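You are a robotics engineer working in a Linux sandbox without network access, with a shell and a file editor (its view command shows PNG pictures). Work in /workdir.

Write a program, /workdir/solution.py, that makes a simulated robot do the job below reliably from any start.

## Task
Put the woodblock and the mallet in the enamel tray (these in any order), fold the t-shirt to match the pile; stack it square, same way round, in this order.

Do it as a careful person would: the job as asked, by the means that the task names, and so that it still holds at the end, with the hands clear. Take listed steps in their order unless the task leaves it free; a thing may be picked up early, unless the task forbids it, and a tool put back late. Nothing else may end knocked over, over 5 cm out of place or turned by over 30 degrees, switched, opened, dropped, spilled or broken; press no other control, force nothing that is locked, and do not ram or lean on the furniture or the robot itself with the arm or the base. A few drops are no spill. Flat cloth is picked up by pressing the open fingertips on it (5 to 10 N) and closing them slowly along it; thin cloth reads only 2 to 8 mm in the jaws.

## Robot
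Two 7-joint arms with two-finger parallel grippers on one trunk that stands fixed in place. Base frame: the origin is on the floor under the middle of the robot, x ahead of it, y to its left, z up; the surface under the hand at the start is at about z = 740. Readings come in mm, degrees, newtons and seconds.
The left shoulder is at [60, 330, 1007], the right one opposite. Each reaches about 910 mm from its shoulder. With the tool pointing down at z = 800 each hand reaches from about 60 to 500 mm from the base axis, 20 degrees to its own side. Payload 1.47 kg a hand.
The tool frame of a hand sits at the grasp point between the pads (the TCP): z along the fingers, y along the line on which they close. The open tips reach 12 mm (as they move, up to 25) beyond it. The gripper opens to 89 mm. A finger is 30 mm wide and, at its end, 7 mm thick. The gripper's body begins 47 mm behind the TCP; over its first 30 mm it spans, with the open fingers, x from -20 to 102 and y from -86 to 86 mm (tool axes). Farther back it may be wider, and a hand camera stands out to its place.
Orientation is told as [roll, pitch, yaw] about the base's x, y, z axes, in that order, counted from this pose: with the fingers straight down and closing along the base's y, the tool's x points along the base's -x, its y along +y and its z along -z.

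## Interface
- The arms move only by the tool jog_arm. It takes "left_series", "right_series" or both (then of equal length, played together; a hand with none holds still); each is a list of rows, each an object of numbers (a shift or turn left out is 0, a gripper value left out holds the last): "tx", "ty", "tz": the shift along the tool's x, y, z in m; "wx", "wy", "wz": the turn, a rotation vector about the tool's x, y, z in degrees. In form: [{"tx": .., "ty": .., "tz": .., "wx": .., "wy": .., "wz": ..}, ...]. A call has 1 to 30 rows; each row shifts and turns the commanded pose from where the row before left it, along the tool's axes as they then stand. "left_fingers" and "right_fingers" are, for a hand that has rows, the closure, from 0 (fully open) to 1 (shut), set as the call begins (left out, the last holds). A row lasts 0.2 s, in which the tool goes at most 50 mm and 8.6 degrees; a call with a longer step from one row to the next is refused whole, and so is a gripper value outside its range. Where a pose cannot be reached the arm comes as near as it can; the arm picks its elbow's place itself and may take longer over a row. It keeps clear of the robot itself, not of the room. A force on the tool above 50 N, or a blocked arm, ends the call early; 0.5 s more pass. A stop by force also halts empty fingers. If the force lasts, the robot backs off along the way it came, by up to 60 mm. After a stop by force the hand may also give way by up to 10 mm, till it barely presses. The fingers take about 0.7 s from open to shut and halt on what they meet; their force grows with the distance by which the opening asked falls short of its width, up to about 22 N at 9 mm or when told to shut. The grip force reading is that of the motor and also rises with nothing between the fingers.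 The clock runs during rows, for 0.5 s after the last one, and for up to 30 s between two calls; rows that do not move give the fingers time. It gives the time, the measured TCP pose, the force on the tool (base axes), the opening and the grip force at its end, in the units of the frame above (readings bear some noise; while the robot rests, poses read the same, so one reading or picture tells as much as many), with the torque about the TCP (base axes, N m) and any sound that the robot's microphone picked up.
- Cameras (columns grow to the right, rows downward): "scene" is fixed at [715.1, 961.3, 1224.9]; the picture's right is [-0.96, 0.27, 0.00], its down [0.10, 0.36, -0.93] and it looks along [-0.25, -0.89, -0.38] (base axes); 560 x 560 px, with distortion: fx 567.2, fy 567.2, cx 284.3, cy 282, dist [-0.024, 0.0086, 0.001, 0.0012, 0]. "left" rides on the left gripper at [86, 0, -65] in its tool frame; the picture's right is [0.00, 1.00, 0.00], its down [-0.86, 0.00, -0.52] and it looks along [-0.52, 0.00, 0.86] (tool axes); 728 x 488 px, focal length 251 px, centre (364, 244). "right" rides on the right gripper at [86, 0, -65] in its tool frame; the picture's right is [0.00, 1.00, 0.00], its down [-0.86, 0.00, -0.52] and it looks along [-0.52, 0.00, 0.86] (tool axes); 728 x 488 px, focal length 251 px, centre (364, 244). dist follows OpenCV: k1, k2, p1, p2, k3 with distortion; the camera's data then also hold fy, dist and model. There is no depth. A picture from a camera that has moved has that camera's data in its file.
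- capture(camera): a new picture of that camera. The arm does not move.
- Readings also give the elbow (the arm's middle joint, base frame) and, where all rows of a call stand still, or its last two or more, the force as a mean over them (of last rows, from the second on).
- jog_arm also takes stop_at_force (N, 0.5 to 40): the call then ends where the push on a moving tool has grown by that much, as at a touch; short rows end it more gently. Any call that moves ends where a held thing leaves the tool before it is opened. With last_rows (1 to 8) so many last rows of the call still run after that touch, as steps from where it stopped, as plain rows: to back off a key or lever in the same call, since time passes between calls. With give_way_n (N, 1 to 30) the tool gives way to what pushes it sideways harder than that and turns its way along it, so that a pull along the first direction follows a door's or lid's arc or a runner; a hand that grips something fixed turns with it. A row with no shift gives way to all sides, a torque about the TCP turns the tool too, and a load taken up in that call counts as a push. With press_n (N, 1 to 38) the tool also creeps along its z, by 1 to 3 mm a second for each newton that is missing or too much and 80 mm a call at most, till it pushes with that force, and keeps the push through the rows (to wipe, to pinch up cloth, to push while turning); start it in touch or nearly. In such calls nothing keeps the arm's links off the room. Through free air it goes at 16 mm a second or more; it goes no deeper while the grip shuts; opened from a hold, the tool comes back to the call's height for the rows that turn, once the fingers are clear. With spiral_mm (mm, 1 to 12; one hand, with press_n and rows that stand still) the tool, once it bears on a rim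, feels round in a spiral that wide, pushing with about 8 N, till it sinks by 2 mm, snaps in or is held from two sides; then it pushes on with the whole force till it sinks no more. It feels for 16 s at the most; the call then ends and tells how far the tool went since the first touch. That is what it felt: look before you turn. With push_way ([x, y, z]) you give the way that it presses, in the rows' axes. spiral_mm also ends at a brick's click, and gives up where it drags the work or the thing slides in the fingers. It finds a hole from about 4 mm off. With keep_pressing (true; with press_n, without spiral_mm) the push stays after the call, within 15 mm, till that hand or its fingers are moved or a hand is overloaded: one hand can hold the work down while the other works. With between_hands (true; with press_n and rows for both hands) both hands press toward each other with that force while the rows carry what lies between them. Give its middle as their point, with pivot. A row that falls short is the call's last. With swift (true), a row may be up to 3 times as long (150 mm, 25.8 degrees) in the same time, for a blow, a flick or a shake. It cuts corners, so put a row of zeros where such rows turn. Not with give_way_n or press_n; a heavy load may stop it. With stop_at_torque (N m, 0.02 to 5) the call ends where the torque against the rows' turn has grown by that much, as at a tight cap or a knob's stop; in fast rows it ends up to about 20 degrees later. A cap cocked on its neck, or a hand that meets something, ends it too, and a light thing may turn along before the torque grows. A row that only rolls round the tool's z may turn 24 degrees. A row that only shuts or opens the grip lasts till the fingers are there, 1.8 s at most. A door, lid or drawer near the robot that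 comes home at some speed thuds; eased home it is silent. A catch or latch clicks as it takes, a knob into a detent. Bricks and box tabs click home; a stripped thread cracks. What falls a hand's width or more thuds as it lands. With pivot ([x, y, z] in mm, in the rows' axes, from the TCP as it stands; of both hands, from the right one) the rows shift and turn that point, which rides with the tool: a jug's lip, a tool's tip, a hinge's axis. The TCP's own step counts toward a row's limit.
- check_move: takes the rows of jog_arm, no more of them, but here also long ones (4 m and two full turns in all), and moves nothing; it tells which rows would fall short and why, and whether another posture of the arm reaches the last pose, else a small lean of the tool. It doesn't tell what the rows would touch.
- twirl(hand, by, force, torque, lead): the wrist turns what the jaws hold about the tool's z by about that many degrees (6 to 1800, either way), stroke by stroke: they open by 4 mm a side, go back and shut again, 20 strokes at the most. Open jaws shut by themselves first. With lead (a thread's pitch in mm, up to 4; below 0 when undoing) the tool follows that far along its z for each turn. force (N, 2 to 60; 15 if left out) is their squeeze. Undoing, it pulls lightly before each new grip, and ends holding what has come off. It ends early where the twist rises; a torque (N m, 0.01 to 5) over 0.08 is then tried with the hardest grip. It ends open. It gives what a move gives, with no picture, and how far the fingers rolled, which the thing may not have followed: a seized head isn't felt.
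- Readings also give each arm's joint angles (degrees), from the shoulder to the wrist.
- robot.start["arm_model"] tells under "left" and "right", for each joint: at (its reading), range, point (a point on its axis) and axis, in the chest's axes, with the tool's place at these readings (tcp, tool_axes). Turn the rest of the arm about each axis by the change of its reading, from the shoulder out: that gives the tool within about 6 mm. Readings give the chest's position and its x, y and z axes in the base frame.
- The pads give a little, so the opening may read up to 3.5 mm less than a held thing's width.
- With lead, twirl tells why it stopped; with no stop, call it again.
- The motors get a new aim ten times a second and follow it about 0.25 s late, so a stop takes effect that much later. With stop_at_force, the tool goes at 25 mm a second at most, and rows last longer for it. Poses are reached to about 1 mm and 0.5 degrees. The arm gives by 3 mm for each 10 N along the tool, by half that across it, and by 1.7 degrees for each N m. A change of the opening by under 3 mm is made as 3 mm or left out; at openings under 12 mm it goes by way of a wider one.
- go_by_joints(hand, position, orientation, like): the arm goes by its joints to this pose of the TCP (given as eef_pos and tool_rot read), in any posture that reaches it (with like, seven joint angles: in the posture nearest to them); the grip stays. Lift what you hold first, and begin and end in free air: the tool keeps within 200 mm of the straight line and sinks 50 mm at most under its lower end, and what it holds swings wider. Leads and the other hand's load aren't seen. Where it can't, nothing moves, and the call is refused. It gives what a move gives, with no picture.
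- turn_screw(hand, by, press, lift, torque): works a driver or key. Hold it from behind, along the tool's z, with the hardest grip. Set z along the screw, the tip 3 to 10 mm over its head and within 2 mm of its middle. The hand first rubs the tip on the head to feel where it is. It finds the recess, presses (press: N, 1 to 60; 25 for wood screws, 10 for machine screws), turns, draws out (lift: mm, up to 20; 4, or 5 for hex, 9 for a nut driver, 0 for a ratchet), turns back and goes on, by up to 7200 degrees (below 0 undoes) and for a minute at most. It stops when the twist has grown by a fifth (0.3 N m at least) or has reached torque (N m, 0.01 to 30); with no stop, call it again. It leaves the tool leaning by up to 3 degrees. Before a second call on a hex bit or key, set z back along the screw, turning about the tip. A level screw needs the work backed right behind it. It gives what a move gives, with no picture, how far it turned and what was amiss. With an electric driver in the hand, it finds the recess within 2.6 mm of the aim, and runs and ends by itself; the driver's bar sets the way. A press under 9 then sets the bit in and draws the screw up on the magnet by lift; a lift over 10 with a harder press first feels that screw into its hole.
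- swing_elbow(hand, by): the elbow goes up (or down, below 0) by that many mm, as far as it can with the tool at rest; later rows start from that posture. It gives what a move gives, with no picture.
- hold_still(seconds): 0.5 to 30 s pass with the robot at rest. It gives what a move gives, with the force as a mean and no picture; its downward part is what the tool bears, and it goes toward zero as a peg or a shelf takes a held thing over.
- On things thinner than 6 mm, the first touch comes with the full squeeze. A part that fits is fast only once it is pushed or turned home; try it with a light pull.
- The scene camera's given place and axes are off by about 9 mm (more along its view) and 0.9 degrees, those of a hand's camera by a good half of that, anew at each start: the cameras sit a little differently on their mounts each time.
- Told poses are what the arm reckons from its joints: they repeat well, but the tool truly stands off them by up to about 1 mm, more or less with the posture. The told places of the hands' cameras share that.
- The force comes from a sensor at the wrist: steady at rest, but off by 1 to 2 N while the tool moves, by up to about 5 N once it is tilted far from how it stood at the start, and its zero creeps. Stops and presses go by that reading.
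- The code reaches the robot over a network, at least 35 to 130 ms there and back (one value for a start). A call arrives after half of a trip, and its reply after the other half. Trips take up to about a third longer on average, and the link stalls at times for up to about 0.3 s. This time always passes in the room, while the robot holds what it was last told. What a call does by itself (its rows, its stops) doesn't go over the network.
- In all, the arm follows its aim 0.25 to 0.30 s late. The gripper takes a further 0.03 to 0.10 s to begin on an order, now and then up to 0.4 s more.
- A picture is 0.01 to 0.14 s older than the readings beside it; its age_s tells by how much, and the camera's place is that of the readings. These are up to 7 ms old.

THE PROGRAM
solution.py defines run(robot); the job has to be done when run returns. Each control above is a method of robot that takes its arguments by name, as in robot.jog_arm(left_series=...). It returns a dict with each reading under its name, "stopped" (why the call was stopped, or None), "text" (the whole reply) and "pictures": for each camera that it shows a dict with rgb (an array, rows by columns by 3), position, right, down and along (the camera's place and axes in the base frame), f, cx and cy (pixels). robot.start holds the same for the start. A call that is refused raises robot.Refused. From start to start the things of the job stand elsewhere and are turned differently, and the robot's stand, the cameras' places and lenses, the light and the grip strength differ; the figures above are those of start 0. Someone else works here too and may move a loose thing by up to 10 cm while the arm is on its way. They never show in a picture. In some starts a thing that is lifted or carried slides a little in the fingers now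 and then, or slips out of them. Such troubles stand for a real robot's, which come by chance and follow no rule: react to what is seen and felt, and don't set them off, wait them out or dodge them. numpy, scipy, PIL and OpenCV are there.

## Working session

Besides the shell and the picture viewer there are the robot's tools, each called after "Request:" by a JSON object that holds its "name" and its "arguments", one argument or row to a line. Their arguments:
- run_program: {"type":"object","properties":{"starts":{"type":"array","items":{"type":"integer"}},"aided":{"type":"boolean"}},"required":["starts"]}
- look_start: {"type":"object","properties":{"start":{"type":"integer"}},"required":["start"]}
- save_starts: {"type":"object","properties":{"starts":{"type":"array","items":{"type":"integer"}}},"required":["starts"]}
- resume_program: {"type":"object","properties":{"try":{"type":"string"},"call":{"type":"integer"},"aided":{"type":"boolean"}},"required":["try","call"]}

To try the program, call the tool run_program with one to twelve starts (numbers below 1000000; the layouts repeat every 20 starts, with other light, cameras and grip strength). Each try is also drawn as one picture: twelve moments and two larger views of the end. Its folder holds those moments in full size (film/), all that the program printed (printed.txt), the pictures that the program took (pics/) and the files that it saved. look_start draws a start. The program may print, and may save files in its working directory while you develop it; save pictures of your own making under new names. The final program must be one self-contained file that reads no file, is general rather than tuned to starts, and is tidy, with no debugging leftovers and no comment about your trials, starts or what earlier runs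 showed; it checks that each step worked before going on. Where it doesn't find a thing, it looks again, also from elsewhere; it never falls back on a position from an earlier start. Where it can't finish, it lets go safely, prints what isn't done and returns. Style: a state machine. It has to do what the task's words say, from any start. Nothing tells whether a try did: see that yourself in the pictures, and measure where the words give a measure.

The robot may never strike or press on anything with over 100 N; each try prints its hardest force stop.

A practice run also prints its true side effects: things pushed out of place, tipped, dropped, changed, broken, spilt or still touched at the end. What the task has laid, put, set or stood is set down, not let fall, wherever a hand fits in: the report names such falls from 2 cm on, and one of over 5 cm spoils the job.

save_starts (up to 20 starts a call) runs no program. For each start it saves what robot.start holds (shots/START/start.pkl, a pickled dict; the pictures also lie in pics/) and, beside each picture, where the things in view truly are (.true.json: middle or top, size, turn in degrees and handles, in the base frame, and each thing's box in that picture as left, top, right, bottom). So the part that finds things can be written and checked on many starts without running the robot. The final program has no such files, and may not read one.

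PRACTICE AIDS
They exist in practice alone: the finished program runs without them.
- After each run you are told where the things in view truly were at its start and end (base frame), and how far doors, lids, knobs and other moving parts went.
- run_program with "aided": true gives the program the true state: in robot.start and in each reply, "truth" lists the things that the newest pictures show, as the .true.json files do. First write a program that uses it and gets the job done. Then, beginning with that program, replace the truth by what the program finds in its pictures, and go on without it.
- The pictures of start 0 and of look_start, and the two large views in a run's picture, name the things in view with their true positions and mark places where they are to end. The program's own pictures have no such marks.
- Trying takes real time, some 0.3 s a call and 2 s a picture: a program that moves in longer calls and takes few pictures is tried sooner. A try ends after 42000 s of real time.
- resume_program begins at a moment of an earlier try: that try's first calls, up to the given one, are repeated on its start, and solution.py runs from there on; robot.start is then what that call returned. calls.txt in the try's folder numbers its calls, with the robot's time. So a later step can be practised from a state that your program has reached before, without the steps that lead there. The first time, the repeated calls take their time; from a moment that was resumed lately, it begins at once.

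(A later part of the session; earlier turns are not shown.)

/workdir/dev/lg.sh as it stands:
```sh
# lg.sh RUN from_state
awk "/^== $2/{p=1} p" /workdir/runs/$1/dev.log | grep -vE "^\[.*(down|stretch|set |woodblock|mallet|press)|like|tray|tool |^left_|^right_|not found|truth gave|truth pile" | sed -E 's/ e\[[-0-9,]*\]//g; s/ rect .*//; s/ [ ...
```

View /tmp/seq.png

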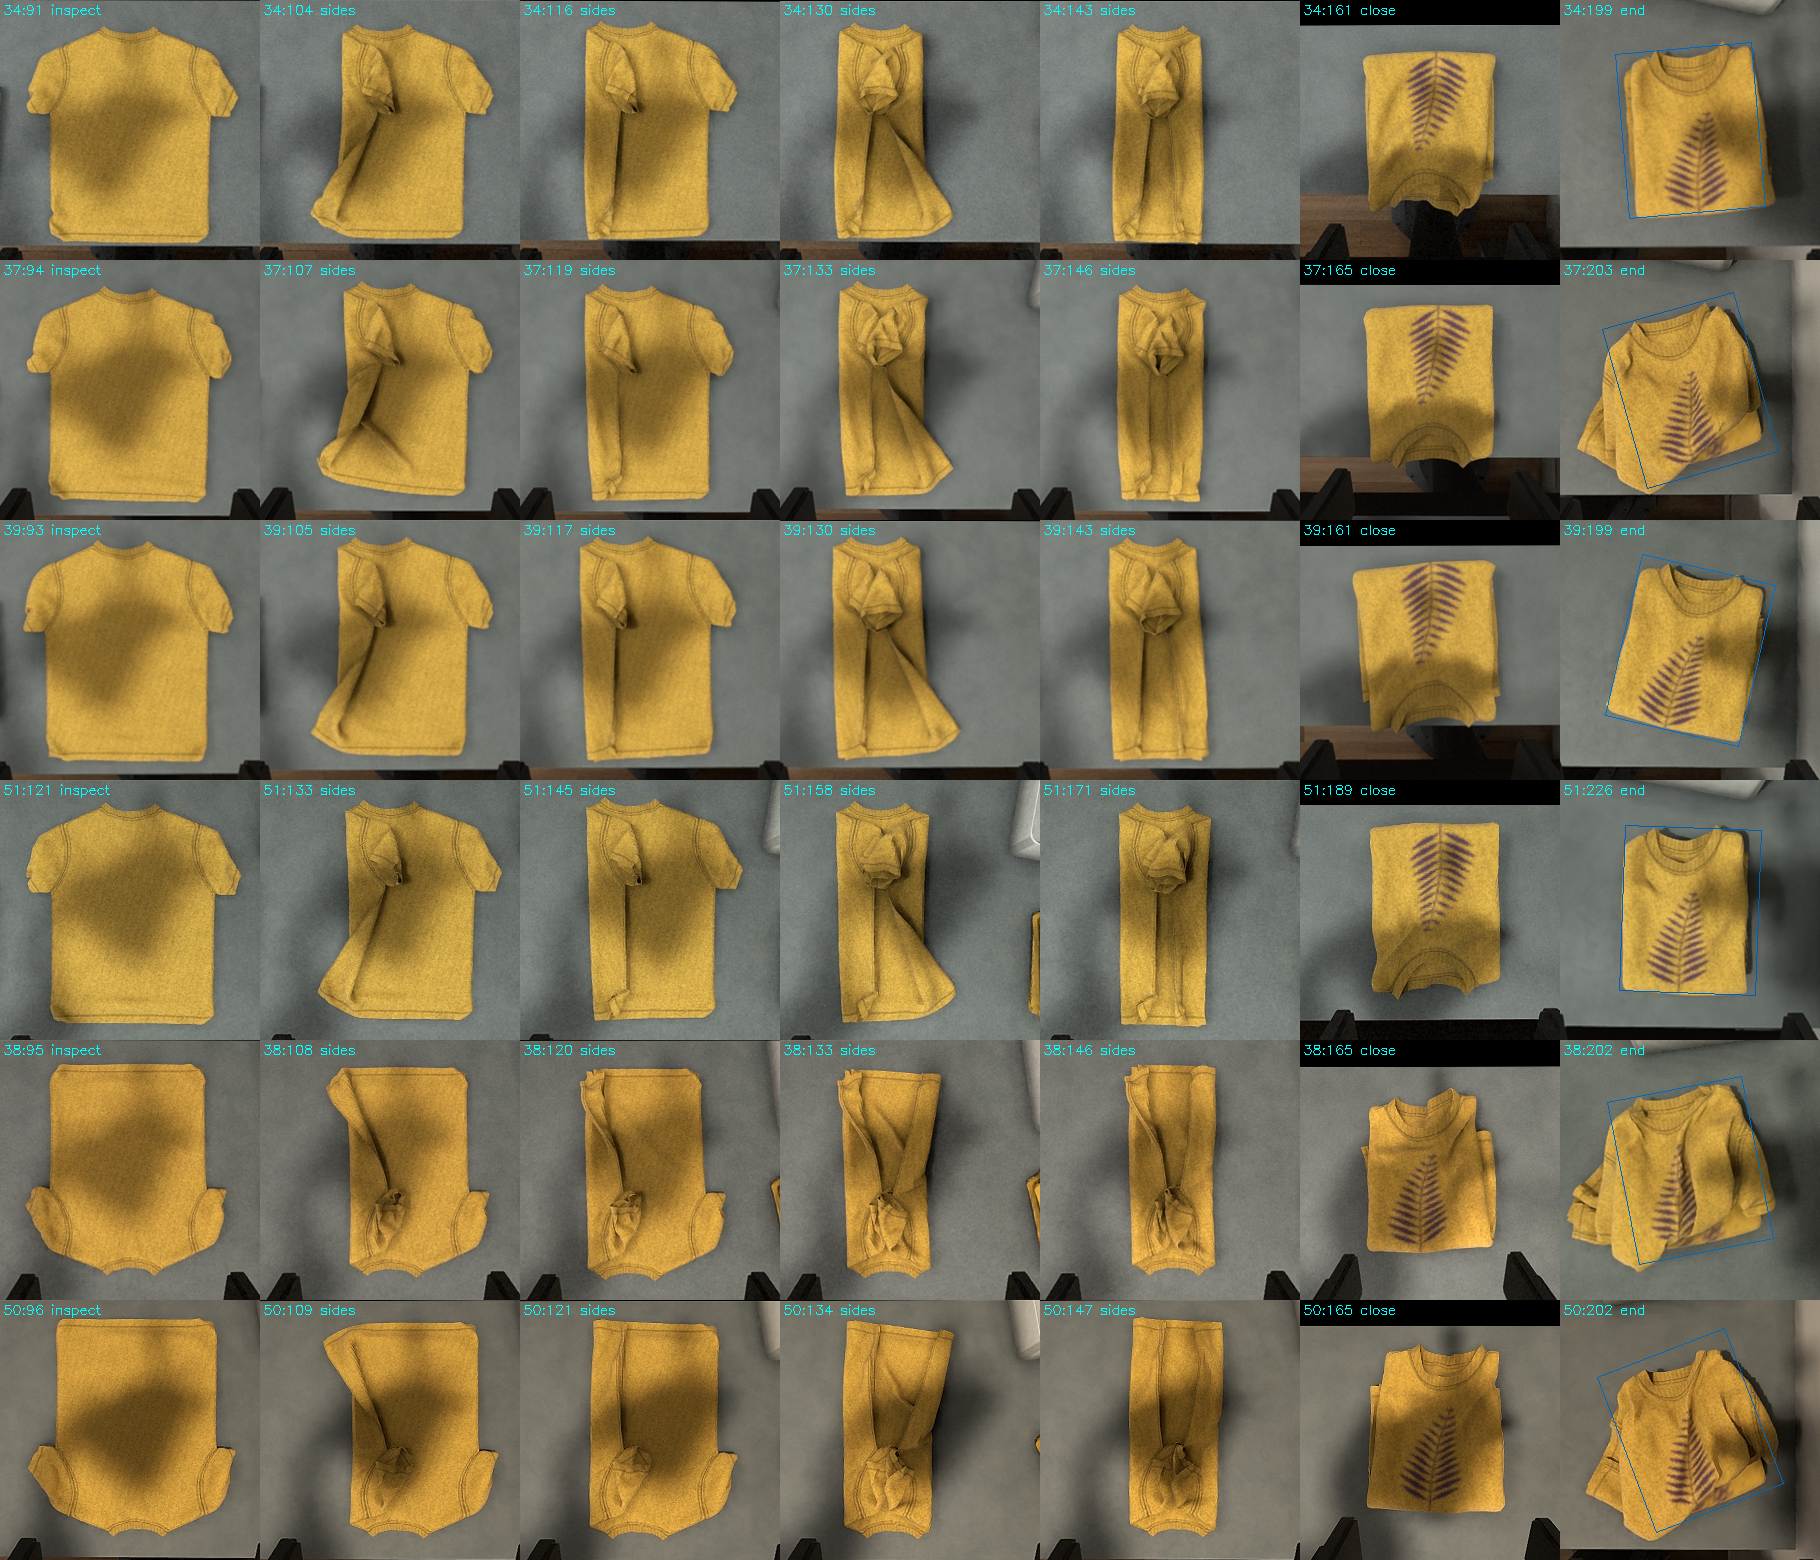

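```bash
cd /workdir
python3 dev/tags.py 009 34,39,51 close:-1,s.lift3,r.lift3,s.over,end,s.end size=310; for s in 34 39 51; do sh dev/lg.sh 009_start$s fold_half | grep -vE "pic |^==" | cut -c1-190; echo; done
```

```text
   half top 424 edge 415 hem -13 middle -2 half 61 goal 5 hem_half 90 to 1
[ 4170|209.5] pinch     l:[715,79,745,271,0,-8] F[-1,0,6] w2.8 r:[717,-41,746,-269,2,9] F[-1,0,6] w3.2
[ 4309|213.7] half      l:[323,82,768,271,0,-8] F[0,0,0] w2.8 r:[324,-39,769,-269,0,8] F[0,0,0] w3.2
[ 4393|215.9] release   l:[283,82,838,271,0,-8] F[0,0,0] w35.6 r:[284,-41,838,-269,0,8] F[0,0,0] w36.4
   truth packet own [[339,-23,751],[351,83,755],[376,31,754],[391,-18,755],[290,22,734]] top 780.0
   packet [394.  18.] -179 L 229 fill 0.91 [[93,92,92,91,91,90,72],[-92,-92,-92,-91,-89,-90,-88]]
[ 4787|236.6] twisted   l:[472,17,734,245,0,0] F[-1,0,6] w90.0
   STOP left [470  18 920 245   0   0] [471  18 861 245   0   0] stopped in row 3 (left hand): the held thing left the tool; the commanded pose is now the 
   truth packet own [[531,54,752],[510,-49,756],[482,3,750],[478,53,749],[573,-2,742]] top 777.0
   packet [474.  16.] -4 L 233 fill 0.89 [[90,90,90,90,90,88,72],[-91,-91,-91,-90,-90,-86,-86]]
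   pile [ 490. -420.] 4 218x185 [[490.0, -419.0, 771.0], -85.0]
   stack top 116 level 54 middle 0 half 67 width 54
[ 5040|257.0] pinch     l:[534,75,745,176,-1,-20] F[-1,-4,11] w7.2 r:[525,-48,746,-184,1,21] F[0,4,9] w8.4
[ 5156|259.0] lift3     l:[455,80,979,176,-1,-20] F[0,-4,-1] w6.8 r:[446,-44,980,-184,1,20] F[0,3,-1] w8.0
[ 5322|262.6] over      l:[356,-366,969,184,2,-34] F[0,-5,-1] w6.8 r:[365,-491,970,-176,1,-10] F[0,4,0] w8.0
[ 5488|265.6] stack     l:[537,-354,809,184,6,-40] F[0,-6,0] w6.8 r:[547,-479,798,-176,1,-10] F[-1,4,2] w8.0
[ 5582|268.2] release   l:[539,-344,880,184,6,-40] F[0,-2,0] w39.6 r:[549,-487,866,-176,1,-10] F[0,1,0] w40.0
   truth end own [[544,-381,790],[532,-489,800],[494,-445,792],[481,-391,791],[592,-420,783]] top 821.0

   half top 429 edge 417 hem -8 middle 0 half 62 goal 5 hem_half 94 to 6
[ 3980|216.3] pinch     l:[681,170,745,273,1,-8] F[-1,0,6] w5.2 r:[686,47,748,-267,-1,20] F[0,0,5] w2.0
[ 4093|220.5] half      l:[289,155,768,273,-1,-7] F[0,0,1] w2.3 r:[295,31,769,-267,0,8] F[1,0,0] w2.0
[ 4173|223.4] release   l:[249,152,838,273,-2,-5] F[0,0,1] w35.1 r:[255,28,838,-267,0,8] F[1,0,-1] w36.0
   truth packet own [[300,48,747],[305,143,753],[354,108,754],[403,34,749],[263,88,742]] top 777.0
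   packet [366.  92.] -176 L 226 fill 0.91 [[94,94,96,96,92,93,86],[-95,-92,-94,-94,-94,-94,-84]]
[ 4523|245.9] twisted   l:[447,92,734,243,0,0] F[-1,1,9] w90.8
   truth packet own [[520,119,748],[497,34,752],[453,74,754],[422,152,749],[543,72,742]] top 778.0
   packet [451.  88.] -7 L 226 fill 0.90 [[92,91,93,92,90,90,83],[-94,-93,-93,-91,-92,-90,-76]]
   pile [ 447. -412.] -13 214x181 [[447.0, -411.0, 771.0], -103.0]
   stack top 113 level 51 middle 0 half 68 width 54
[ 4803|266.4] pinch     l:[512,146,746,172,-2,-20] F[-2,-3,13] w8.4 r:[495,20,746,-187,3,21] F[1,3,9] w8.4
[ 4893|268.2] lift3     l:[436,155,972,173,-2,-20] F[0,-2,0] w7.2 r:[420,29,973,-187,2,20] F[1,2,-1] w7.2
[ 5093|272.1] over      l:[339,-321,964,167,-8,-33] F[-1,-3,-1] w7.2 r:[311,-445,964,-194,-2,-9] F[1,3,0] w7.2
[ 5253|275.3] stack     l:[509,-362,811,166,-2,-43] F[-1,-3,-1] w7.2 r:[481,-485,798,-193,-2,-9] F[0,3,1] w7.2
[ 5346|278.2] release   l:[514,-353,882,167,-1,-43] F[0,0,0] w40.0 r:[480,-493,866,-193,-2,-9] F[0,0,0] w40.3
   truth end own [[521,-385,789],[481,-483,794],[443,-434,796],[423,-342,790],[546,-431,783]] top 817.0

   half top 427 edge 412 hem -9 middle -4 half 65 goal 6 hem_half 84 to 4
[ 3994|256.2] pinch     l:[688,181,745,271,1,-8] F[-1,-1,6] w3.2 r:[689,54,749,-269,0,21] F[0,0,6] w2.2
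[ 4137|260.4] half      l:[295,185,768,271,-3,-6] F[0,-1,1] w2.9 r:[297,54,768,-269,0,8] F[1,0,1] w2.2
[ 4219|263.0] release   l:[255,183,838,271,-5,-5] F[0,0,0] w36.0 r:[258,52,838,-269,0,8] F[1,0,0] w36.0
   truth packet own [[310,92,748],[341,167,756],[343,147,755],[350,93,759],[254,122,742]] top 780.0
   packet [360. 116.] -179 L 235 fill 0.92 [[84,84,84,85,85,86,88],[-86,-86,-87,-85,-85,-82,-86]]
[ 4582|286.0] twisted   l:[446,116,733,245,0,0] F[-1,0,7] w90.7
   STOP left [445 116 920 245   0   0] [446 116 862 245   0   0] stopped in row 3 (left hand): the held thing left the tool; the commanded pose is now the 
   truth packet own [[496,136,748],[454,67,756],[455,85,753],[457,138,761],[537,94,742]] top 779.0
   packet [447. 116.] -7 L 235 fill 0.90 [[78,79,81,85,86,88,88],[-86,-84,-85,-83,-83,-80,-80]]
   pile [ 398. -266.] -3 213x179 [[397.0, -268.0, 771.0], -92.0]
   stack top 118 level 56 middle 3 half 62 width 54
[ 4825|306.5] pinch     l:[512,171,745,173,-2,-20] F[0,-3,9] w7.6 r:[497,55,745,-187,3,20] F[1,2,8] w7.9
[ 4931|308.7] lift3     l:[433,180,983,173,-2,-20] F[0,-1,0] w7.2 r:[419,65,983,-187,3,20] F[1,1,0] w7.2
[ 5124|312.2] over      l:[272,-198,972,177,-2,-34] F[0,-2,0] w6.8 r:[267,-314,973,-183,-1,-10] F[1,1,0] w7.2
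[ 5290|315.3] stack     l:[457,-208,806,177,-2,-34] F[0,-1,0] w6.8 r:[452,-324,797,-183,-1,-10] F[0,1,1] w7.2
[ 5370|317.5] release   l:[458,-200,876,177,-2,-34] F[0,0,0] w40.0 r:[451,-332,867,-183,-1,-10] F[1,0,0] w40.0
   truth end own [[444,-249,789],[408,-313,797],[408,-302,795],[404,-243,798],[498,-268,783]] top 819.0
```

View /tmp/seq.png

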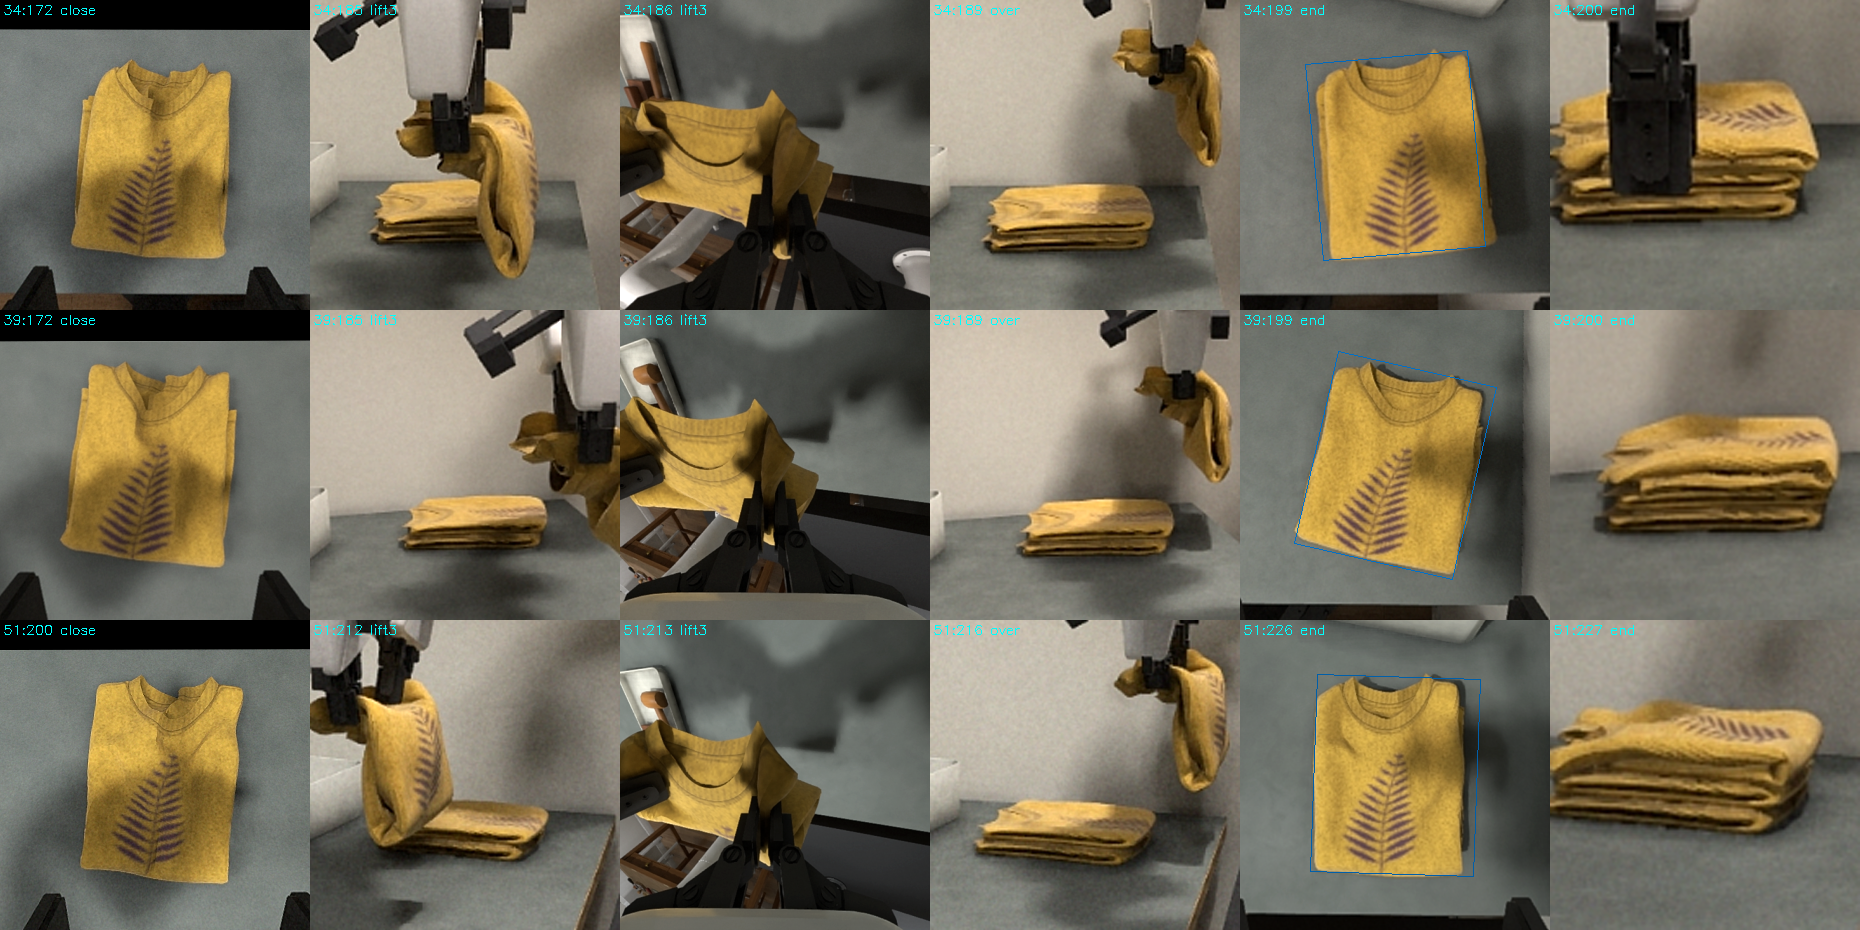

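```bash
cd /workdir; for s in 34 37 39 51 38 50; do echo "-- $s"; awk '/^== lay_by_hem/{p=1} /^== fold_half/{p=0} p' runs/009_start$s/dev.log | grep -E "shirt area|frame|pinch" | sed -E 's/ e\[[-0-9,]*\]//g; s/ [lr]:\[4[45][0-9],-?[0-9]+,(1000|999|1001),[^w]*w[0-9.]*//; s/^\[[^]]*\]//; s/array//' | cut -c1-150 | tail -n +2; done; for s in 33 46 35 44 22 36 37 38 50; do echo "-- $s"; awk '/^== fold_half/{p=1} /^== check_/{p=0} p' runs/009_start$s/dev.log | grep -E "half top|pinch|MISH" | sed -E 's/ e\[[-0-9,]*\]//g; s/^\[[^]]*\]//'| cut -c1-150; done
```

```text
-- 34
   shirt area 142772 print 0 (([326.,  24.]), -2, 305, 424)
 pinch     l:[619,216,743,180,0,0] F[0,-1,6] w3.2
   frame True [326.  29.] 0.2 L 422 edges [[124,141,113,89,85,83,83,82,82,82],[-162,-163,-165,-165,-165,-167,-219,-214,-186,-124]]
 pinch     l:[371,151,742,180,0,0] F[0,0,5] w4.8
   frame True [324.  24.] 0.7 L 423 edges [[87,89,90,90,89,87,86,85,85,82],[-161,-159,-160,-160,-161,-164,-218,-207,-183,-120]]
 pinch     r:[609,-180,743,-179,0,0] F[-1,1,6] w2.8
   frame True [322.  15.] 0.7 L 423 edges [[94,96,95,97,92,90,87,86,86,83],[-130,-136,-109,-89,-88,-89,-87,-86,-88,-87]]
 pinch     r:[368,-110,742,-179,0,0] F[0,1,6] w3.2
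   frame True [322.  16.] 0.7 L 423 edges [[95,97,96,96,91,89,88,85,85,82],[-85,-85,-88,-88,-89,-88,-88,-89,-89,-86]]
-- 37
   shirt area 139944 print 0 (([295., 102.]), -2, 304, 421)
 pinch     l:[582,293,743,179,0,0] F[1,-2,5] w2.9
   frame True [296. 105.] -0.0 L 422 edges [[92,140,114,96,86,80,82,84,86,88],[-160,-162,-162,-164,-164,-166,-212,-206,-182,-116]]
 pinch     l:[352,224,743,180,0,0] F[0,-1,7] w6.5
   frame True [288. 103.] 0.5 L 426 edges [[78,81,83,83,84,86,87,87,89,86],[-162,-163,-163,-163,-164,-164,-209,-207,-187,-130]]
 pinch     r:[581,-97,743,-180,0,0] F[0,1,5] w3.1
   frame True [287.  96.] 0.5 L 426 edges [[79,84,88,88,89,91,90,90,90,87],[-105,-138,-110,-80,-81,-83,-86,-86,-86,-91]]
 pinch     r:[354,-28,742,-180,0,0] F[0,1,6] w2.3
   frame True [283.  95.] 0.5 L 426 edges [[84,87,89,91,90,90,89,89,89,86],[-72,-79,-81,-83,-84,-84,-87,-87,-85,-90]]
-- 39
   shirt area 140544 print 0 (([290., 103.]), -1, 297, 429)
 pinch     l:[586,292,744,181,0,0] F[-1,-1,8] w4.1
   frame True [291. 104.] 1.3 L 426 edges [[110,139,117,90,89,88,85,86,87,84],[-158,-163,-164,-165,-166,-169,-219,-212,-189,-134]]
 pinch     l:[347,235,742,181,0,0] F[0,-2,8] w3.2
   frame True [287.  95.] 2.8 L 427 edges [[91,91,91,91,89,91,89,89,89,85],[-157,-161,-161,-161,-163,-165,-215,-211,-187,-131]]
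 pinch     r:[581,-97,742,-177,0,0] F[-1,1,5] w3.2
   frame True [286.  87.] 2.8 L 427 edges [[97,99,97,97,95,95,93,93,91,87],[-129,-139,-111,-87,-85,-87,-87,-85,-85,-86]]
 pinch     r:[337,-37,742,-177,0,0] F[-1,0,6] w3.5
   frame True [286.  88.] 2.8 L 427 edges [[98,98,98,96,94,94,92,90,90,86],[-90,-90,-92,-92,-90,-90,-88,-86,-86,-87]]
-- 51
   shirt area 142032 print 0 (([298., 120.]), -1, 306, 423)
 pinch     l:[594,316,744,180,0,0] F[-1,-1,7] w3.2
   frame True [303. 121.] 1.0 L 418 edges [[118,144,119,90,83,82,84,85,86,86],[-160,-159,-161,-162,-165,-168,-218,-203,-182,-109]]
 pinch     l:[351,244,742,181,0,0] F[0,0,6] w3.2
   frame True [297. 119.] 1.2 L 424 edges [[81,82,84,85,84,85,84,85,87,86],[-163,-160,-160,-161,-164,-165,-216,-205,-183,-118]]
 pinch     r:[581,-82,743,-179,1,0] F[1,1,6] w2.9
   frame True [295. 115.] 1.2 L 424 edges [[83,84,86,87,86,85,86,85,87,86],[-115,-142,-114,-87,-84,-87,-88,-91,-94,-98]]
 pinch     r:[352,-8,742,-179,0,0] F[1,0,6] w2.9
   frame True [292. 112.] 1.2 L 424 edges [[90,90,91,90,89,88,87,86,88,87],[-76,-79,-79,-82,-83,-84,-87,-90,-93,-95]]
-- 38
   shirt area 140264 print 0 (([724., 128.]), 178, 295, 427)
 pinch     l:[438,331,743,180,0,0] F[0,-2,6] w3.2
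   frame True [719. 132.] -179.9 L 419 edges [[157,156,156,158,158,158,198,196,182,112],[-125,-126,-94,-88,-86,-86,-86,-86,-86,-86]]
 pinch     l:[699,235,743,180,0,0] F[-1,-1,7] w6.5
   frame True [724. 139.] -179.1 L 424 edges [[153,155,156,157,159,160,199,197,186,126],[-95,-91,-86,-87,-85,-86,-85,-85,-84,-85]]
 pinch     r:[433,-54,744,-179,1,0] F[0,1,8] w3.6
   frame True [725. 129.] -179.1 L 424 edges [[113,107,102,93,87,80,81,83,84,86],[-95,-99,-92,-93,-91,-90,-89,-87,-88,-87]]
 pinch     r:[700,29,745,-179,10,1] F[-1,0,6] w4.0
   frame True [725. 129.] -179.1 L 424 edges [[91,91,92,91,85,82,83,83,84,86],[-95,-91,-88,-89,-89,-90,-87,-87,-86,-87]]
-- 50
   shirt area 141084 print 0 (([727.,  91.]), 179, 305, 430)
 pinch     l:[437,297,742,180,0,0] F[0,-1,6] w3.2
   frame True [723.  95.] -179.6 L 424 edges [[160,163,163,163,163,162,200,190,179,129],[-130,-143,-117,-93,-93,-92,-92,-94,-97,-99]]
 pinch     l:[677,229,742,180,0,0] F[0,-1,5] w2.5
   frame True [723.  92.] 179.8 L 424 edges [[161,161,161,161,159,159,198,188,178,124],[-89,-91,-95,-97,-97,-95,-94,-96,-98,-98]]
 pinch     r:[435,-93,744,-180,1,1] F[0,2,7] w3.2
   frame True [725.  84.] 179.8 L 424 edges [[123,115,107,99,87,79,80,80,80,76],[-93,-97,-101,-101,-101,-99,-98,-98,-100,-98]]
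 pinch     r:[694,-27,744,-180,2,0] F[0,0,5] w3.5
   frame True [725.  85.] 179.8 L 424 edges [[90,92,90,90,86,82,81,81,81,79],[-90,-92,-96,-98,-98,-98,-95,-97,-97,-97]]
-- 33
   half top 424 edge 405 hem -6 middle 5 half 71 goal 4 hem_half 86 to 1
 pinch     l:[677,170,744,272,1,-8] F[0,0,6] w3.5 r:[682,31,744,-268,0,12] F[-2,-1,7] w0.0
MISHAP no cloth in the fingers
   half top 419 edge 399 hem -8 middle 1 half 71 goal 2 hem_half 87 to -4
 pinch     l:[683,169,744,271,0,-8] F[0,0,7] w4.3 r:[686,29,745,-269,0,13] F[-1,0,5] w2.0
-- 46
   half top 419 edge 399 hem -4 middle 6 half 72 goal 4 hem_half 74 to -4
 pinch     l:[668,165,745,271,0,-8] F[0,0,6] w3.6 r:[670,23,745,-269,0,8] F[-1,0,6] w0.0
MISHAP no cloth in the fingers
   half top 421 edge 403 hem -2 middle 2 half 73 goal 3 hem_half 75 to -2
 pinch     l:[673,165,745,271,0,-8] F[-1,0,6] w4.0 r:[675,21,746,-269,0,8] F[-1,0,6] w2.4
-- 35
   half top 423 edge 404 hem -3 middle -4 half 73 goal 0 hem_half 84 to 1
 pinch     l:[351,181,744,269,0,-8] F[1,-1,7] w0.0 r:[348,37,746,-271,1,8] F[1,0,8] w5.7
MISHAP no cloth in the fingers
   half top 421 edge 398 hem -2 middle -4 half 73 goal 3 hem_half 75 to 2
 pinch     l:[358,183,745,268,0,-8] F[0,1,10] w3.1 r:[352,39,746,-273,1,8] F[1,0,8] w6.0
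-- 44
   half top 425 edge 408 hem -4 middle -11 half 68 goal 3 hem_half 80 to 2
 pinch     l:[375,58,744,270,0,-8] F[2,0,6] w0.0 r:[375,-76,746,-271,0,8] F[0,0,7] w3.6
MISHAP no cloth in the fingers
   half top 418 edge 400 hem -3 middle -8 half 72 goal 3 hem_half 81 to -5
 pinch     l:[377,60,745,269,0,-8] F[1,0,6] w2.0 r:[376,-82,745,-271,1,8] F[1,1,6] w3.6
-- 22
   half top 421 edge 405 hem -5 middle 0 half 68 goal 2 hem_half 88 to -2
 pinch     l:[669,108,744,271,1,-8] F[0,0,6] w4.5 r:[673,-25,746,-269,0,8] F[0,0,6] w2.6
-- 36
   half top 425 edge 409 hem -2 middle 4 half 66 goal 4 hem_half 83 to 2
 pinch     l:[673,163,745,270,0,-8] F[0,-1,6] w6.0 r:[674,33,746,-270,0,8] F[-1,0,6] w2.0
-- 37
   half top 430 edge 416 hem -5 middle -1 half 63 goal 5 hem_half 81 to 7
 pinch     l:[681,162,745,271,0,-8] F[-1,0,5] w4.4 r:[682,37,746,-269,0,13] F[-1,0,6] w2.1
-- 38
   half top 426 edge 415 hem -6 middle -0 half 62 goal -1 hem_half 92 to 3
 pinch     l:[332,185,745,271,1,-8] F[0,-1,7] w2.9 r:[335,63,745,-269,0,8] F[1,-1,8] w5.8
-- 50
   half top 425 edge 416 hem -9 middle -9 half 64 goal -1 hem_half 91 to 2
 pinch     l:[335,158,746,270,0,-8] F[1,0,7] w4.8 r:[334,33,745,-270,0,8] F[1,1,6] w2.8
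```

```bash
cd /workdir; python3 dev/tags.py 009 33,35,36,44 close:-1,s.lift3,r.lift3,s.over,end,s.end size=280; for s in 33 35 36 44; do sh dev/lg.sh 009_start$s turn_round | grep -E "truth packet|  packet|stack top|pinch|lift3 " | cut -c1-170; echo; done
```

```text
   truth packet own [[491,106,757],[472,66,753],[464,89,755],[420,179,765],[551,82,748]] top 782.0
   packet [449.  91.] -9 L 231 fill 0.87 [[92,97,99,97,91,86,93],[-100,-98,-96,-93,-89,-90,-88]]
   stack top 115 level 53 middle -1 half 66 width 54
[ 5117|272.2] pinch     l:[512,146,742,171,-3,-20] F[0,-2,8] w6.6 r:[493,20,744,-188,3,20] F[0,2,7] w3.9
[ 5222|274.9] lift3     l:[436,156,979,171,-3,-20] F[1,-2,0] w6.6 r:[418,31,978,-188,3,20] F[0,1,0] w3.9


   truth packet own [[477,109,753],[484,66,750],[439,69,757],[416,134,749],[550,96,742]] top 782.0
   packet [443.  92.] 2 L 227 fill 0.88 [[96,97,96,95,92,85,80],[-98,-97,-96,-93,-92,-87,-84]]
   stack top 113 level 51 middle 1 half 65 width 54
[ 4795|273.3] pinch     l:[494,155,746,181,1,-21] F[0,-5,11] w6.5 r:[497,35,747,-178,0,21] F[-1,4,10] w7.5
[ 4883|275.1] lift3     l:[418,152,974,181,1,-20] F[0,-2,0] w5.5 r:[422,31,974,-178,0,20] F[0,2,-1] w6.8
```

View /tmp/seq.png

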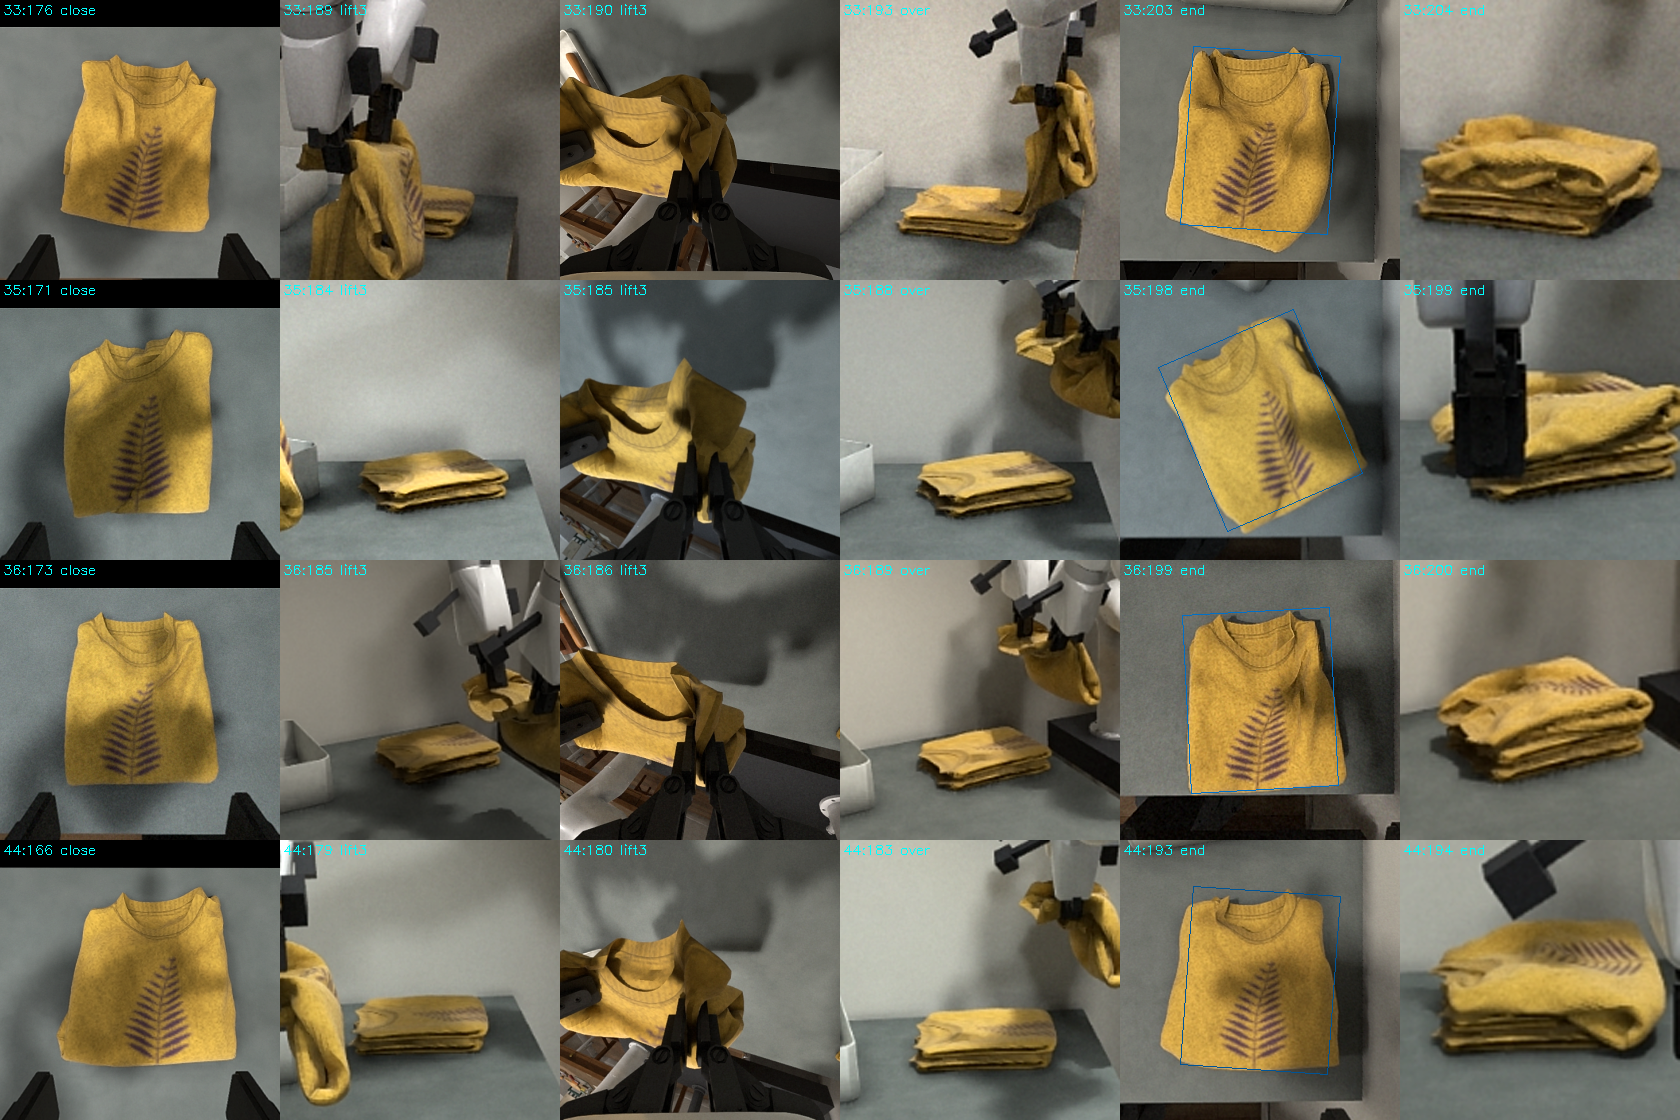

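```bash
cd /workdir; for r in runs/008_* runs/009_*; do echo "${r#runs/} $(awk '/^== stack/{p=1} p' $r/dev.log | grep -E "\] (pinch|lift3|over) " | sed -E 's/.*\] ([a-z0-9]+) .* F(\[[-0-9,]*\]) w([0-9.]+) .* F(\[[-0-9,]*\]) w([0-9.]+).*/\1 \3 \5 \2\4/' | tr '\n' ' ')"; done; for s in 34 44 35; do awk '/^== stack/{p=1} p' runs/009_start$s/dev.log | grep -E "\] down " | sed -E 's/ e\[[-0-9,]*\]//g'; done
```

```text
008_start20 pinch 5.6 5.6 [-1,-2,5][1,4,10] lift3 5.2 5.6 [0,-3,0][0,4,-1] over 5.2 5.6 [1,-3,0][0,4,0] 
008_start21 pinch 4.1 5.6 [0,-4,7][0,3,12] lift3 4.1 5.2 [0,-5,-1][0,4,-1] over 4.1 5.2 [0,-6,-1][1,5,-1] 
008_start23 pinch 4.5 5.9 [-1,-4,8][-2,3,12] lift3 4.5 5.6 [1,-3,0][0,4,0] over 3.8 5.2 [1,-4,0][-1,5,0] 
008_start24 pinch 6.4 8.1 [-1,-2,6][0,3,9] lift3 6.4 7.2 [0,-3,-1][0,3,-1] over 6.4 7.2 [0,-4,0][0,4,0] 
008_start25 pinch 4.4 6.8 [-1,-2,8][-2,3,7] lift3 4.4 6.5 [0,-3,-2][0,3,-2] over 4.4 6.5 [0,-5,0][0,4,-1] 
008_start26 pinch 5.5 7.9 [-2,-2,10][2,5,10] lift3 5.5 7.2 [-1,-4,-1][1,4,-1] over 5.3 7.2 [0,-5,0][0,5,0] 
008_start27 pinch 8.5 7.6 [0,-6,12][0,6,12] lift3 7.1 6.9 [1,-5,0][0,6,-1] over 7.1 6.9 [1,-6,0][-1,7,0] 
008_start28 pinch 4.8 7.6 [-1,-4,8][0,5,9] lift3 4.4 7.6 [1,-6,-2][1,5,-2] 
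008_start29 pinch 5.1 6.8 [-1,-3,10][-2,2,11] lift3 5.1 6.5 [0,-4,0][0,3,-1] over 5.1 6.5 [0,-4,0][0,3,0] 
008_start30 pinch 4.0 7.5 [-1,-2,7][0,4,10] lift3 3.6 6.8 [-1,-3,-1][0,3,-2] 
008_start31 
008_start32 pinch 6.9 9.2 [-2,-4,10][-2,5,12] lift3 6.4 8.5 [0,-4,0][0,5,0] over 6.4 8.5 [1,-6,0][-1,6,0] 
009_start22 pinch 5.1 8.3 [2,0,8][-1,0,10] lift3 3.2 6.4 [0,0,0][0,0,0] over 3.2 6.4 [0,0,0][0,0,0] 
009_start33 pinch 6.6 3.9 [0,-2,8][0,2,7] lift3 6.6 3.9 [1,-2,0][0,1,0] over 6.6 3.9 [2,-3,0][0,1,0] 
009_start34 pinch 7.2 8.4 [-1,-4,11][0,4,9] lift3 6.8 8.0 [0,-4,-1][0,3,-1] over 6.8 8.0 [0,-5,-1][0,4,0] 
009_start35 pinch 7.5 7.3 [0,-1,8][0,3,7] lift3 7.3 6.8 [-1,-1,1][0,1,0] over 7.3 6.5 [0,-1,0][0,1,-1] 
009_start36 pinch 6.5 7.5 [0,-5,11][-1,4,10] lift3 5.5 6.8 [0,-2,0][0,2,-1] over 5.5 6.8 [0,-3,0][1,3,0] 
009_start37 pinch 8.1 6.5 [-1,0,10][-1,-1,9] lift3 3.9 4.7 [0,0,0][0,0,0] over 3.9 4.7 [0,0,0][0,0,0] 
009_start38 pinch 4.3 6.1 [0,0,5][0,0,6] lift3 3.6 4.3 [0,-1,-1][0,0,0] over 3.6 4.3 [1,-1,-1][0,0,0] 
009_start39 pinch 8.4 8.4 [-2,-3,13][1,3,9] lift3 7.2 7.2 [0,-2,0][1,2,-1] over 7.2 7.2 [-1,-3,-1][1,3,0] 
009_start44 pinch 8.3 8.3 [1,-2,8][-1,3,7] lift3 7.7 7.7 [0,-2,-1][0,2,0] over 7.1 7.1 [2,-4,-1][0,4,0] 
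009_start46 pinch 4.0 6.4 [-1,1,7][-1,-1,9] lift3 3.6 5.2 [0,0,0][0,0,0] over 3.6 5.2 [0,0,0][0,0,-1] 
009_start50 pinch 4.0 4.5 [-2,-1,8][-2,0,8] lift3 2.8 3.5 [0,-1,0][0,0,0] over 2.8 3.5 [0,-1,0][0,0,0] 
009_start51 pinch 7.6 7.9 [0,-3,9][1,2,8] lift3 7.2 7.2 [0,-1,0][1,1,0] over 6.8 7.2 [0,-2,0][1,1,0] 
[ 4911|254.3] down      l:[533,80,748,176,-1,-20] F[-1,-1,2] w54.4 r:[524,-54,748,-184,2,20] F[1,0,2] w53.6
[ 4935|255.1] down      l:[533,81,747,176,-1,-20] F[-2,0,4] w54.4 r:[524,-55,747,-184,1,20] F[-1,-2,4] w54.4
[ 4866|271.7] down      l:[753,44,750,180,7,-20] F[1,0,2] w71.6 r:[753,-82,749,-180,4,20] F[0,0,3] w72.1
[ 4889|272.6] down      l:[753,45,749,180,7,-20] F[-1,2,4] w72.1 r:[753,-83,748,-180,4,20] F[0,-1,4] w72.4
[ 4944|273.5] down      l:[741,153,748,179,0,-20] F[0,0,2] w72.0 r:[739,34,751,-181,10,20] F[0,1,2] w72.0
[ 4971|274.4] down      l:[741,154,747,179,0,-20] F[-1,1,4] w72.3 r:[739,33,749,-181,10,20] F[-1,-1,4] w72.3
```

```bash
cd /workdir; for r in runs/008_* runs/009_*; do n=$(grep -c "^== put_away" $r/dev.log); if [ $n -gt 2 ]; then echo "-- $r"; awk '/^== choose_lane/{exit} 1' $r/dev.log | grep -E "tool |MISHAP|\] (wood|mallet|set)|STOP|not found|tray" | sed -E "s/ r:\[.*//; s/ e\[.*//; s/\{'name.*'yaw': [-0-9.]*\}//; s/np\.//g; s/the force on.*//" | cut -c1-150; fi; done; grep -c "not found" runs/009_*/dev.log | tr '\n' ' '
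```

```text
-- runs/008_start23
   tray [476. 528.] 0  {'woodblock': ([327.0, 295.0], False_), 'mallet': ([477.0, 306.0], False_)}
   tool woodblock [322. 294.] 2 [[322.0, 293.0, 765.0], 92.0]
[   90| 29.2] woodblock l:[322,294,767,182,-2,0] F[0,0,0] w19.9
   STOP left [431 562 764 180   0   0] [432 562 772 180   0   0] stopped in row 12 (left hand): 
[  111| 35.6] set       l:[432,562,772,180,0,0] F[0,0,-1] w19.9
   tray [476. 528.] 0  {'woodblock': ([432.0, 565.0], True_), 'mallet': ([477.0, 305.0], False_)}
   tool mallet [475. 303.] -136 [[475.0, 303.0, 760.0], 133.0]
   STOP left [464 292 744 224   0   0] [464 292 777 224   0   0] stopped in row 8 (left hand): 
MISHAP something is under the fingers
   tray [476. 528.] 0  {'woodblock': ([433.0, 565.0], True_), 'mallet': ([542.0, 306.0], False_)}
   tool mallet [541. 303.] -136 [[541.0, 303.0, 760.0], 134.0]
[  199| 69.0] mallet    l:[530,292,744,223,0,0] F[1,0,1] w19.9
   STOP left [460 496 741 180   0   0] [460 496 747 180   0   0] stopped in row 12 (left hand): 
[  221| 76.2] set       l:[460,496,748,180,0,0] F[0,0,0] w19.9
   tray [476. 528.] 0  {'woodblock': ([433.0, 562.0], True_), 'mallet': ([478.0, 496.0], True_)}
-- runs/008_start28
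   tray [418. 339.] -2  {'woodblock': ([303.0, 143.0], False_), 'mallet': ([511.0, 156.0], False_)}
   tool woodblock [302. 140.] 180 [[301.0, 141.0, 765.0], 91.0]
[   88| 30.6] woodblock l:[302,140,767,180,0,0] F[0,0,0] w20.0
   STOP left [374 374 764 178   0   0] [374 374 795 178   0   0] stopped in row 6 (left hand): 
[  104| 35.4] set       l:[374,375,795,178,0,0] F[0,0,-1] w20.4
   STOP left [302 140 764 180   0   0] [301 140 786 180   0   0] stopped in row 8 (left hand): 
   tray [420. 339.] -2  {'woodblock': ([299.0, 142.0], False_), 'mallet': ([512.0, 156.0], False_)}
   tool woodblock [298. 138.] 180 [[296.0, 140.0, 765.0], 90.0]
[  166| 56.2] woodblock l:[298,138,766,180,0,0] F[0,0,0] w20.0
   STOP left [376 374 764 178   0   0] [377 374 770 178   0   0] stopped in row 12 (left hand): 
[  187| 62.5] set       l:[377,374,771,178,0,0] F[0,0,0] w20.0
   tray [418. 339.] -2  {'woodblock': ([373.0, 377.0], True_), 'mallet': ([511.0, 156.0], False_)}
   tool mallet [514. 153.] -143 [[512.0, 154.0, 760.0], 127.0]
[  233| 81.3] mallet    l:[502,143,744,217,0,0] F[0,0,0] w20.4
   STOP left [401 307 741 178   0   0] [401 308 747 178   0   0] stopped in row 12 (left hand): 
[  259| 88.2] set       l:[401,308,748,178,0,0] F[0,0,1] w20.4
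   tray [418. 339.] -2  {'woodblock': ([375.0, 377.0], True_), 'mallet': ([416.0, 307.0], True_)}
-- runs/009_start22
   tray [441. 386.] -4  {'woodblock': ([330.0, 215.0], False_), 'mallet': ([604.0, 207.0], False_)}
   tool woodblock [330. 214.] 47 [[330.0, 213.0, 765.0], 137.0]
[  112| 30.0] woodblock l:[329,214,767,227,0,0] F[0,0,0] w0.0
MISHAP the handle is not in the fingers
   tray [443. 386.] -4  {'woodblock': ([389.0, 145.0], False_), 'mallet': ([604.0, 207.0], False_)}
   not found from 409.0135803222656 144.71493530273438
   tool woodblock [391. 143.] 48 [[391.0, 143.0, 765.0], 138.0]
[  187| 50.0] woodblock l:[391,143,766,228,0,0] F[0,0,0] w19.8
   STOP left [401 423 764 176   0   0] [401 424 770 176   0   0] stopped in row 12 (left hand): 
[  222| 57.8] set       l:[401,424,770,176,0,0] F[0,0,1] w19.8
   tray [443. 388.] -4  {'woodblock': ([401.0, 426.0], True_), 'mallet': ([604.0, 207.0], False_)}
   tool mallet [608. 207.] 147 [[609.0, 206.0, 760.0], 58.0]
[  283| 73.9] mallet    l:[595,216,743,148,0,0] F[0,0,0] w19.8
   STOP left [425 357 741 176   0   0] [426 358 747 176   0   0] stopped in row 12 (left hand): 
[  319| 80.8] set       l:[426,358,747,176,0,0] F[0,0,1] w19.8
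   tray [441. 386.] -4  {'woodblock': ([400.0, 424.0], True_), 'mallet': ([441.0, 356.0], True_)}
-- runs/009_start51
   tray [456. 488.] -4  {'woodblock': ([287.0, 294.0], False_), 'mallet': ([420.0, 265.0], False_)}
   tool woodblock [284. 291.] 50 [[283.0, 291.0, 765.0], 140.0]
[  127| 33.2] woodblock l:[285,290,770,230,-10,1] F[0,2,7] w20.2
   STOP left [414 525 764 176   0   0] [414 524 774 176   0   0] stopped in row 11 (left hand): 
[  163| 40.7] set       l:[414,525,774,176,0,0] F[0,0,-1] w20.2
   tray [456. 488.] -4  {'woodblock': ([237.0, 817.0], False_), 'mallet': ([421.0, 265.0], False_)}
   tool woodblock [414. 525.] 177 [[412.0, 525.0, 769.0], 86.0]
[  220| 56.1] woodblock l:[415,526,769,177,0,0] F[-1,0,6] w20.2
   STOP left [414 525 764 176   0   0] [414 525 768 176   0   0] stopped in row 12 (left hand): 
[  249| 61.8] set       l:[414,525,768,176,0,0] F[-1,0,1] w20.2
   tray [456. 488.] -4  {'woodblock': ([231.0, 819.0], False_), 'mallet': ([421.0, 265.0], False_)}
   tool woodblock [414. 525.] 176 [[413.0, 525.0, 769.0], 86.0]
[  305| 77.2] woodblock l:[415,525,768,176,0,0] F[0,-1,4] w20.2
   STOP left [414 525 764 176   0   0] [414 525 768 176   0   0] stopped in row 12 (left hand): 
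[  334| 82.6] set       l:[414,525,768,176,0,0] F[0,0,0] w20.2
   tray [456. 488.] -4  {'woodblock': ([411.0, 527.0], True_), 'mallet': ([420.0, 265.0], False_)}
   tool mallet [420. 262.] 53 [[419.0, 262.0, 760.0], -37.0]
[  400| 98.7] mallet    l:[429,275,744,233,0,0] F[0,0,0] w20.2
   STOP left [470 455 741 176   0   0] [470 454 748 176   0   0] stopped in row 12 (left hand): 
[  435|105.7] set       l:[470,454,748,176,0,0] F[0,0,0] w20.2
   tray [456. 488.] -4  {'woodblock': ([413.0, 527.0], True_), 'mallet': ([454.0, 456.0], True_)}
runs/009_start22/dev.log:1 runs/009_start33/dev.log:0 runs/009_start34/dev.log:0 runs/009_start35/dev.log:1 runs/009_start36/dev.log:0 runs/009_start37/dev.log:0 runs/009_start38/dev.log:1 runs/009_start39/dev.log:0 runs/009_start44/dev.log:0 runs/009_start46/dev.log:1 runs/009_start50/dev.log:1 runs/009_start51/dev.log:0 
```

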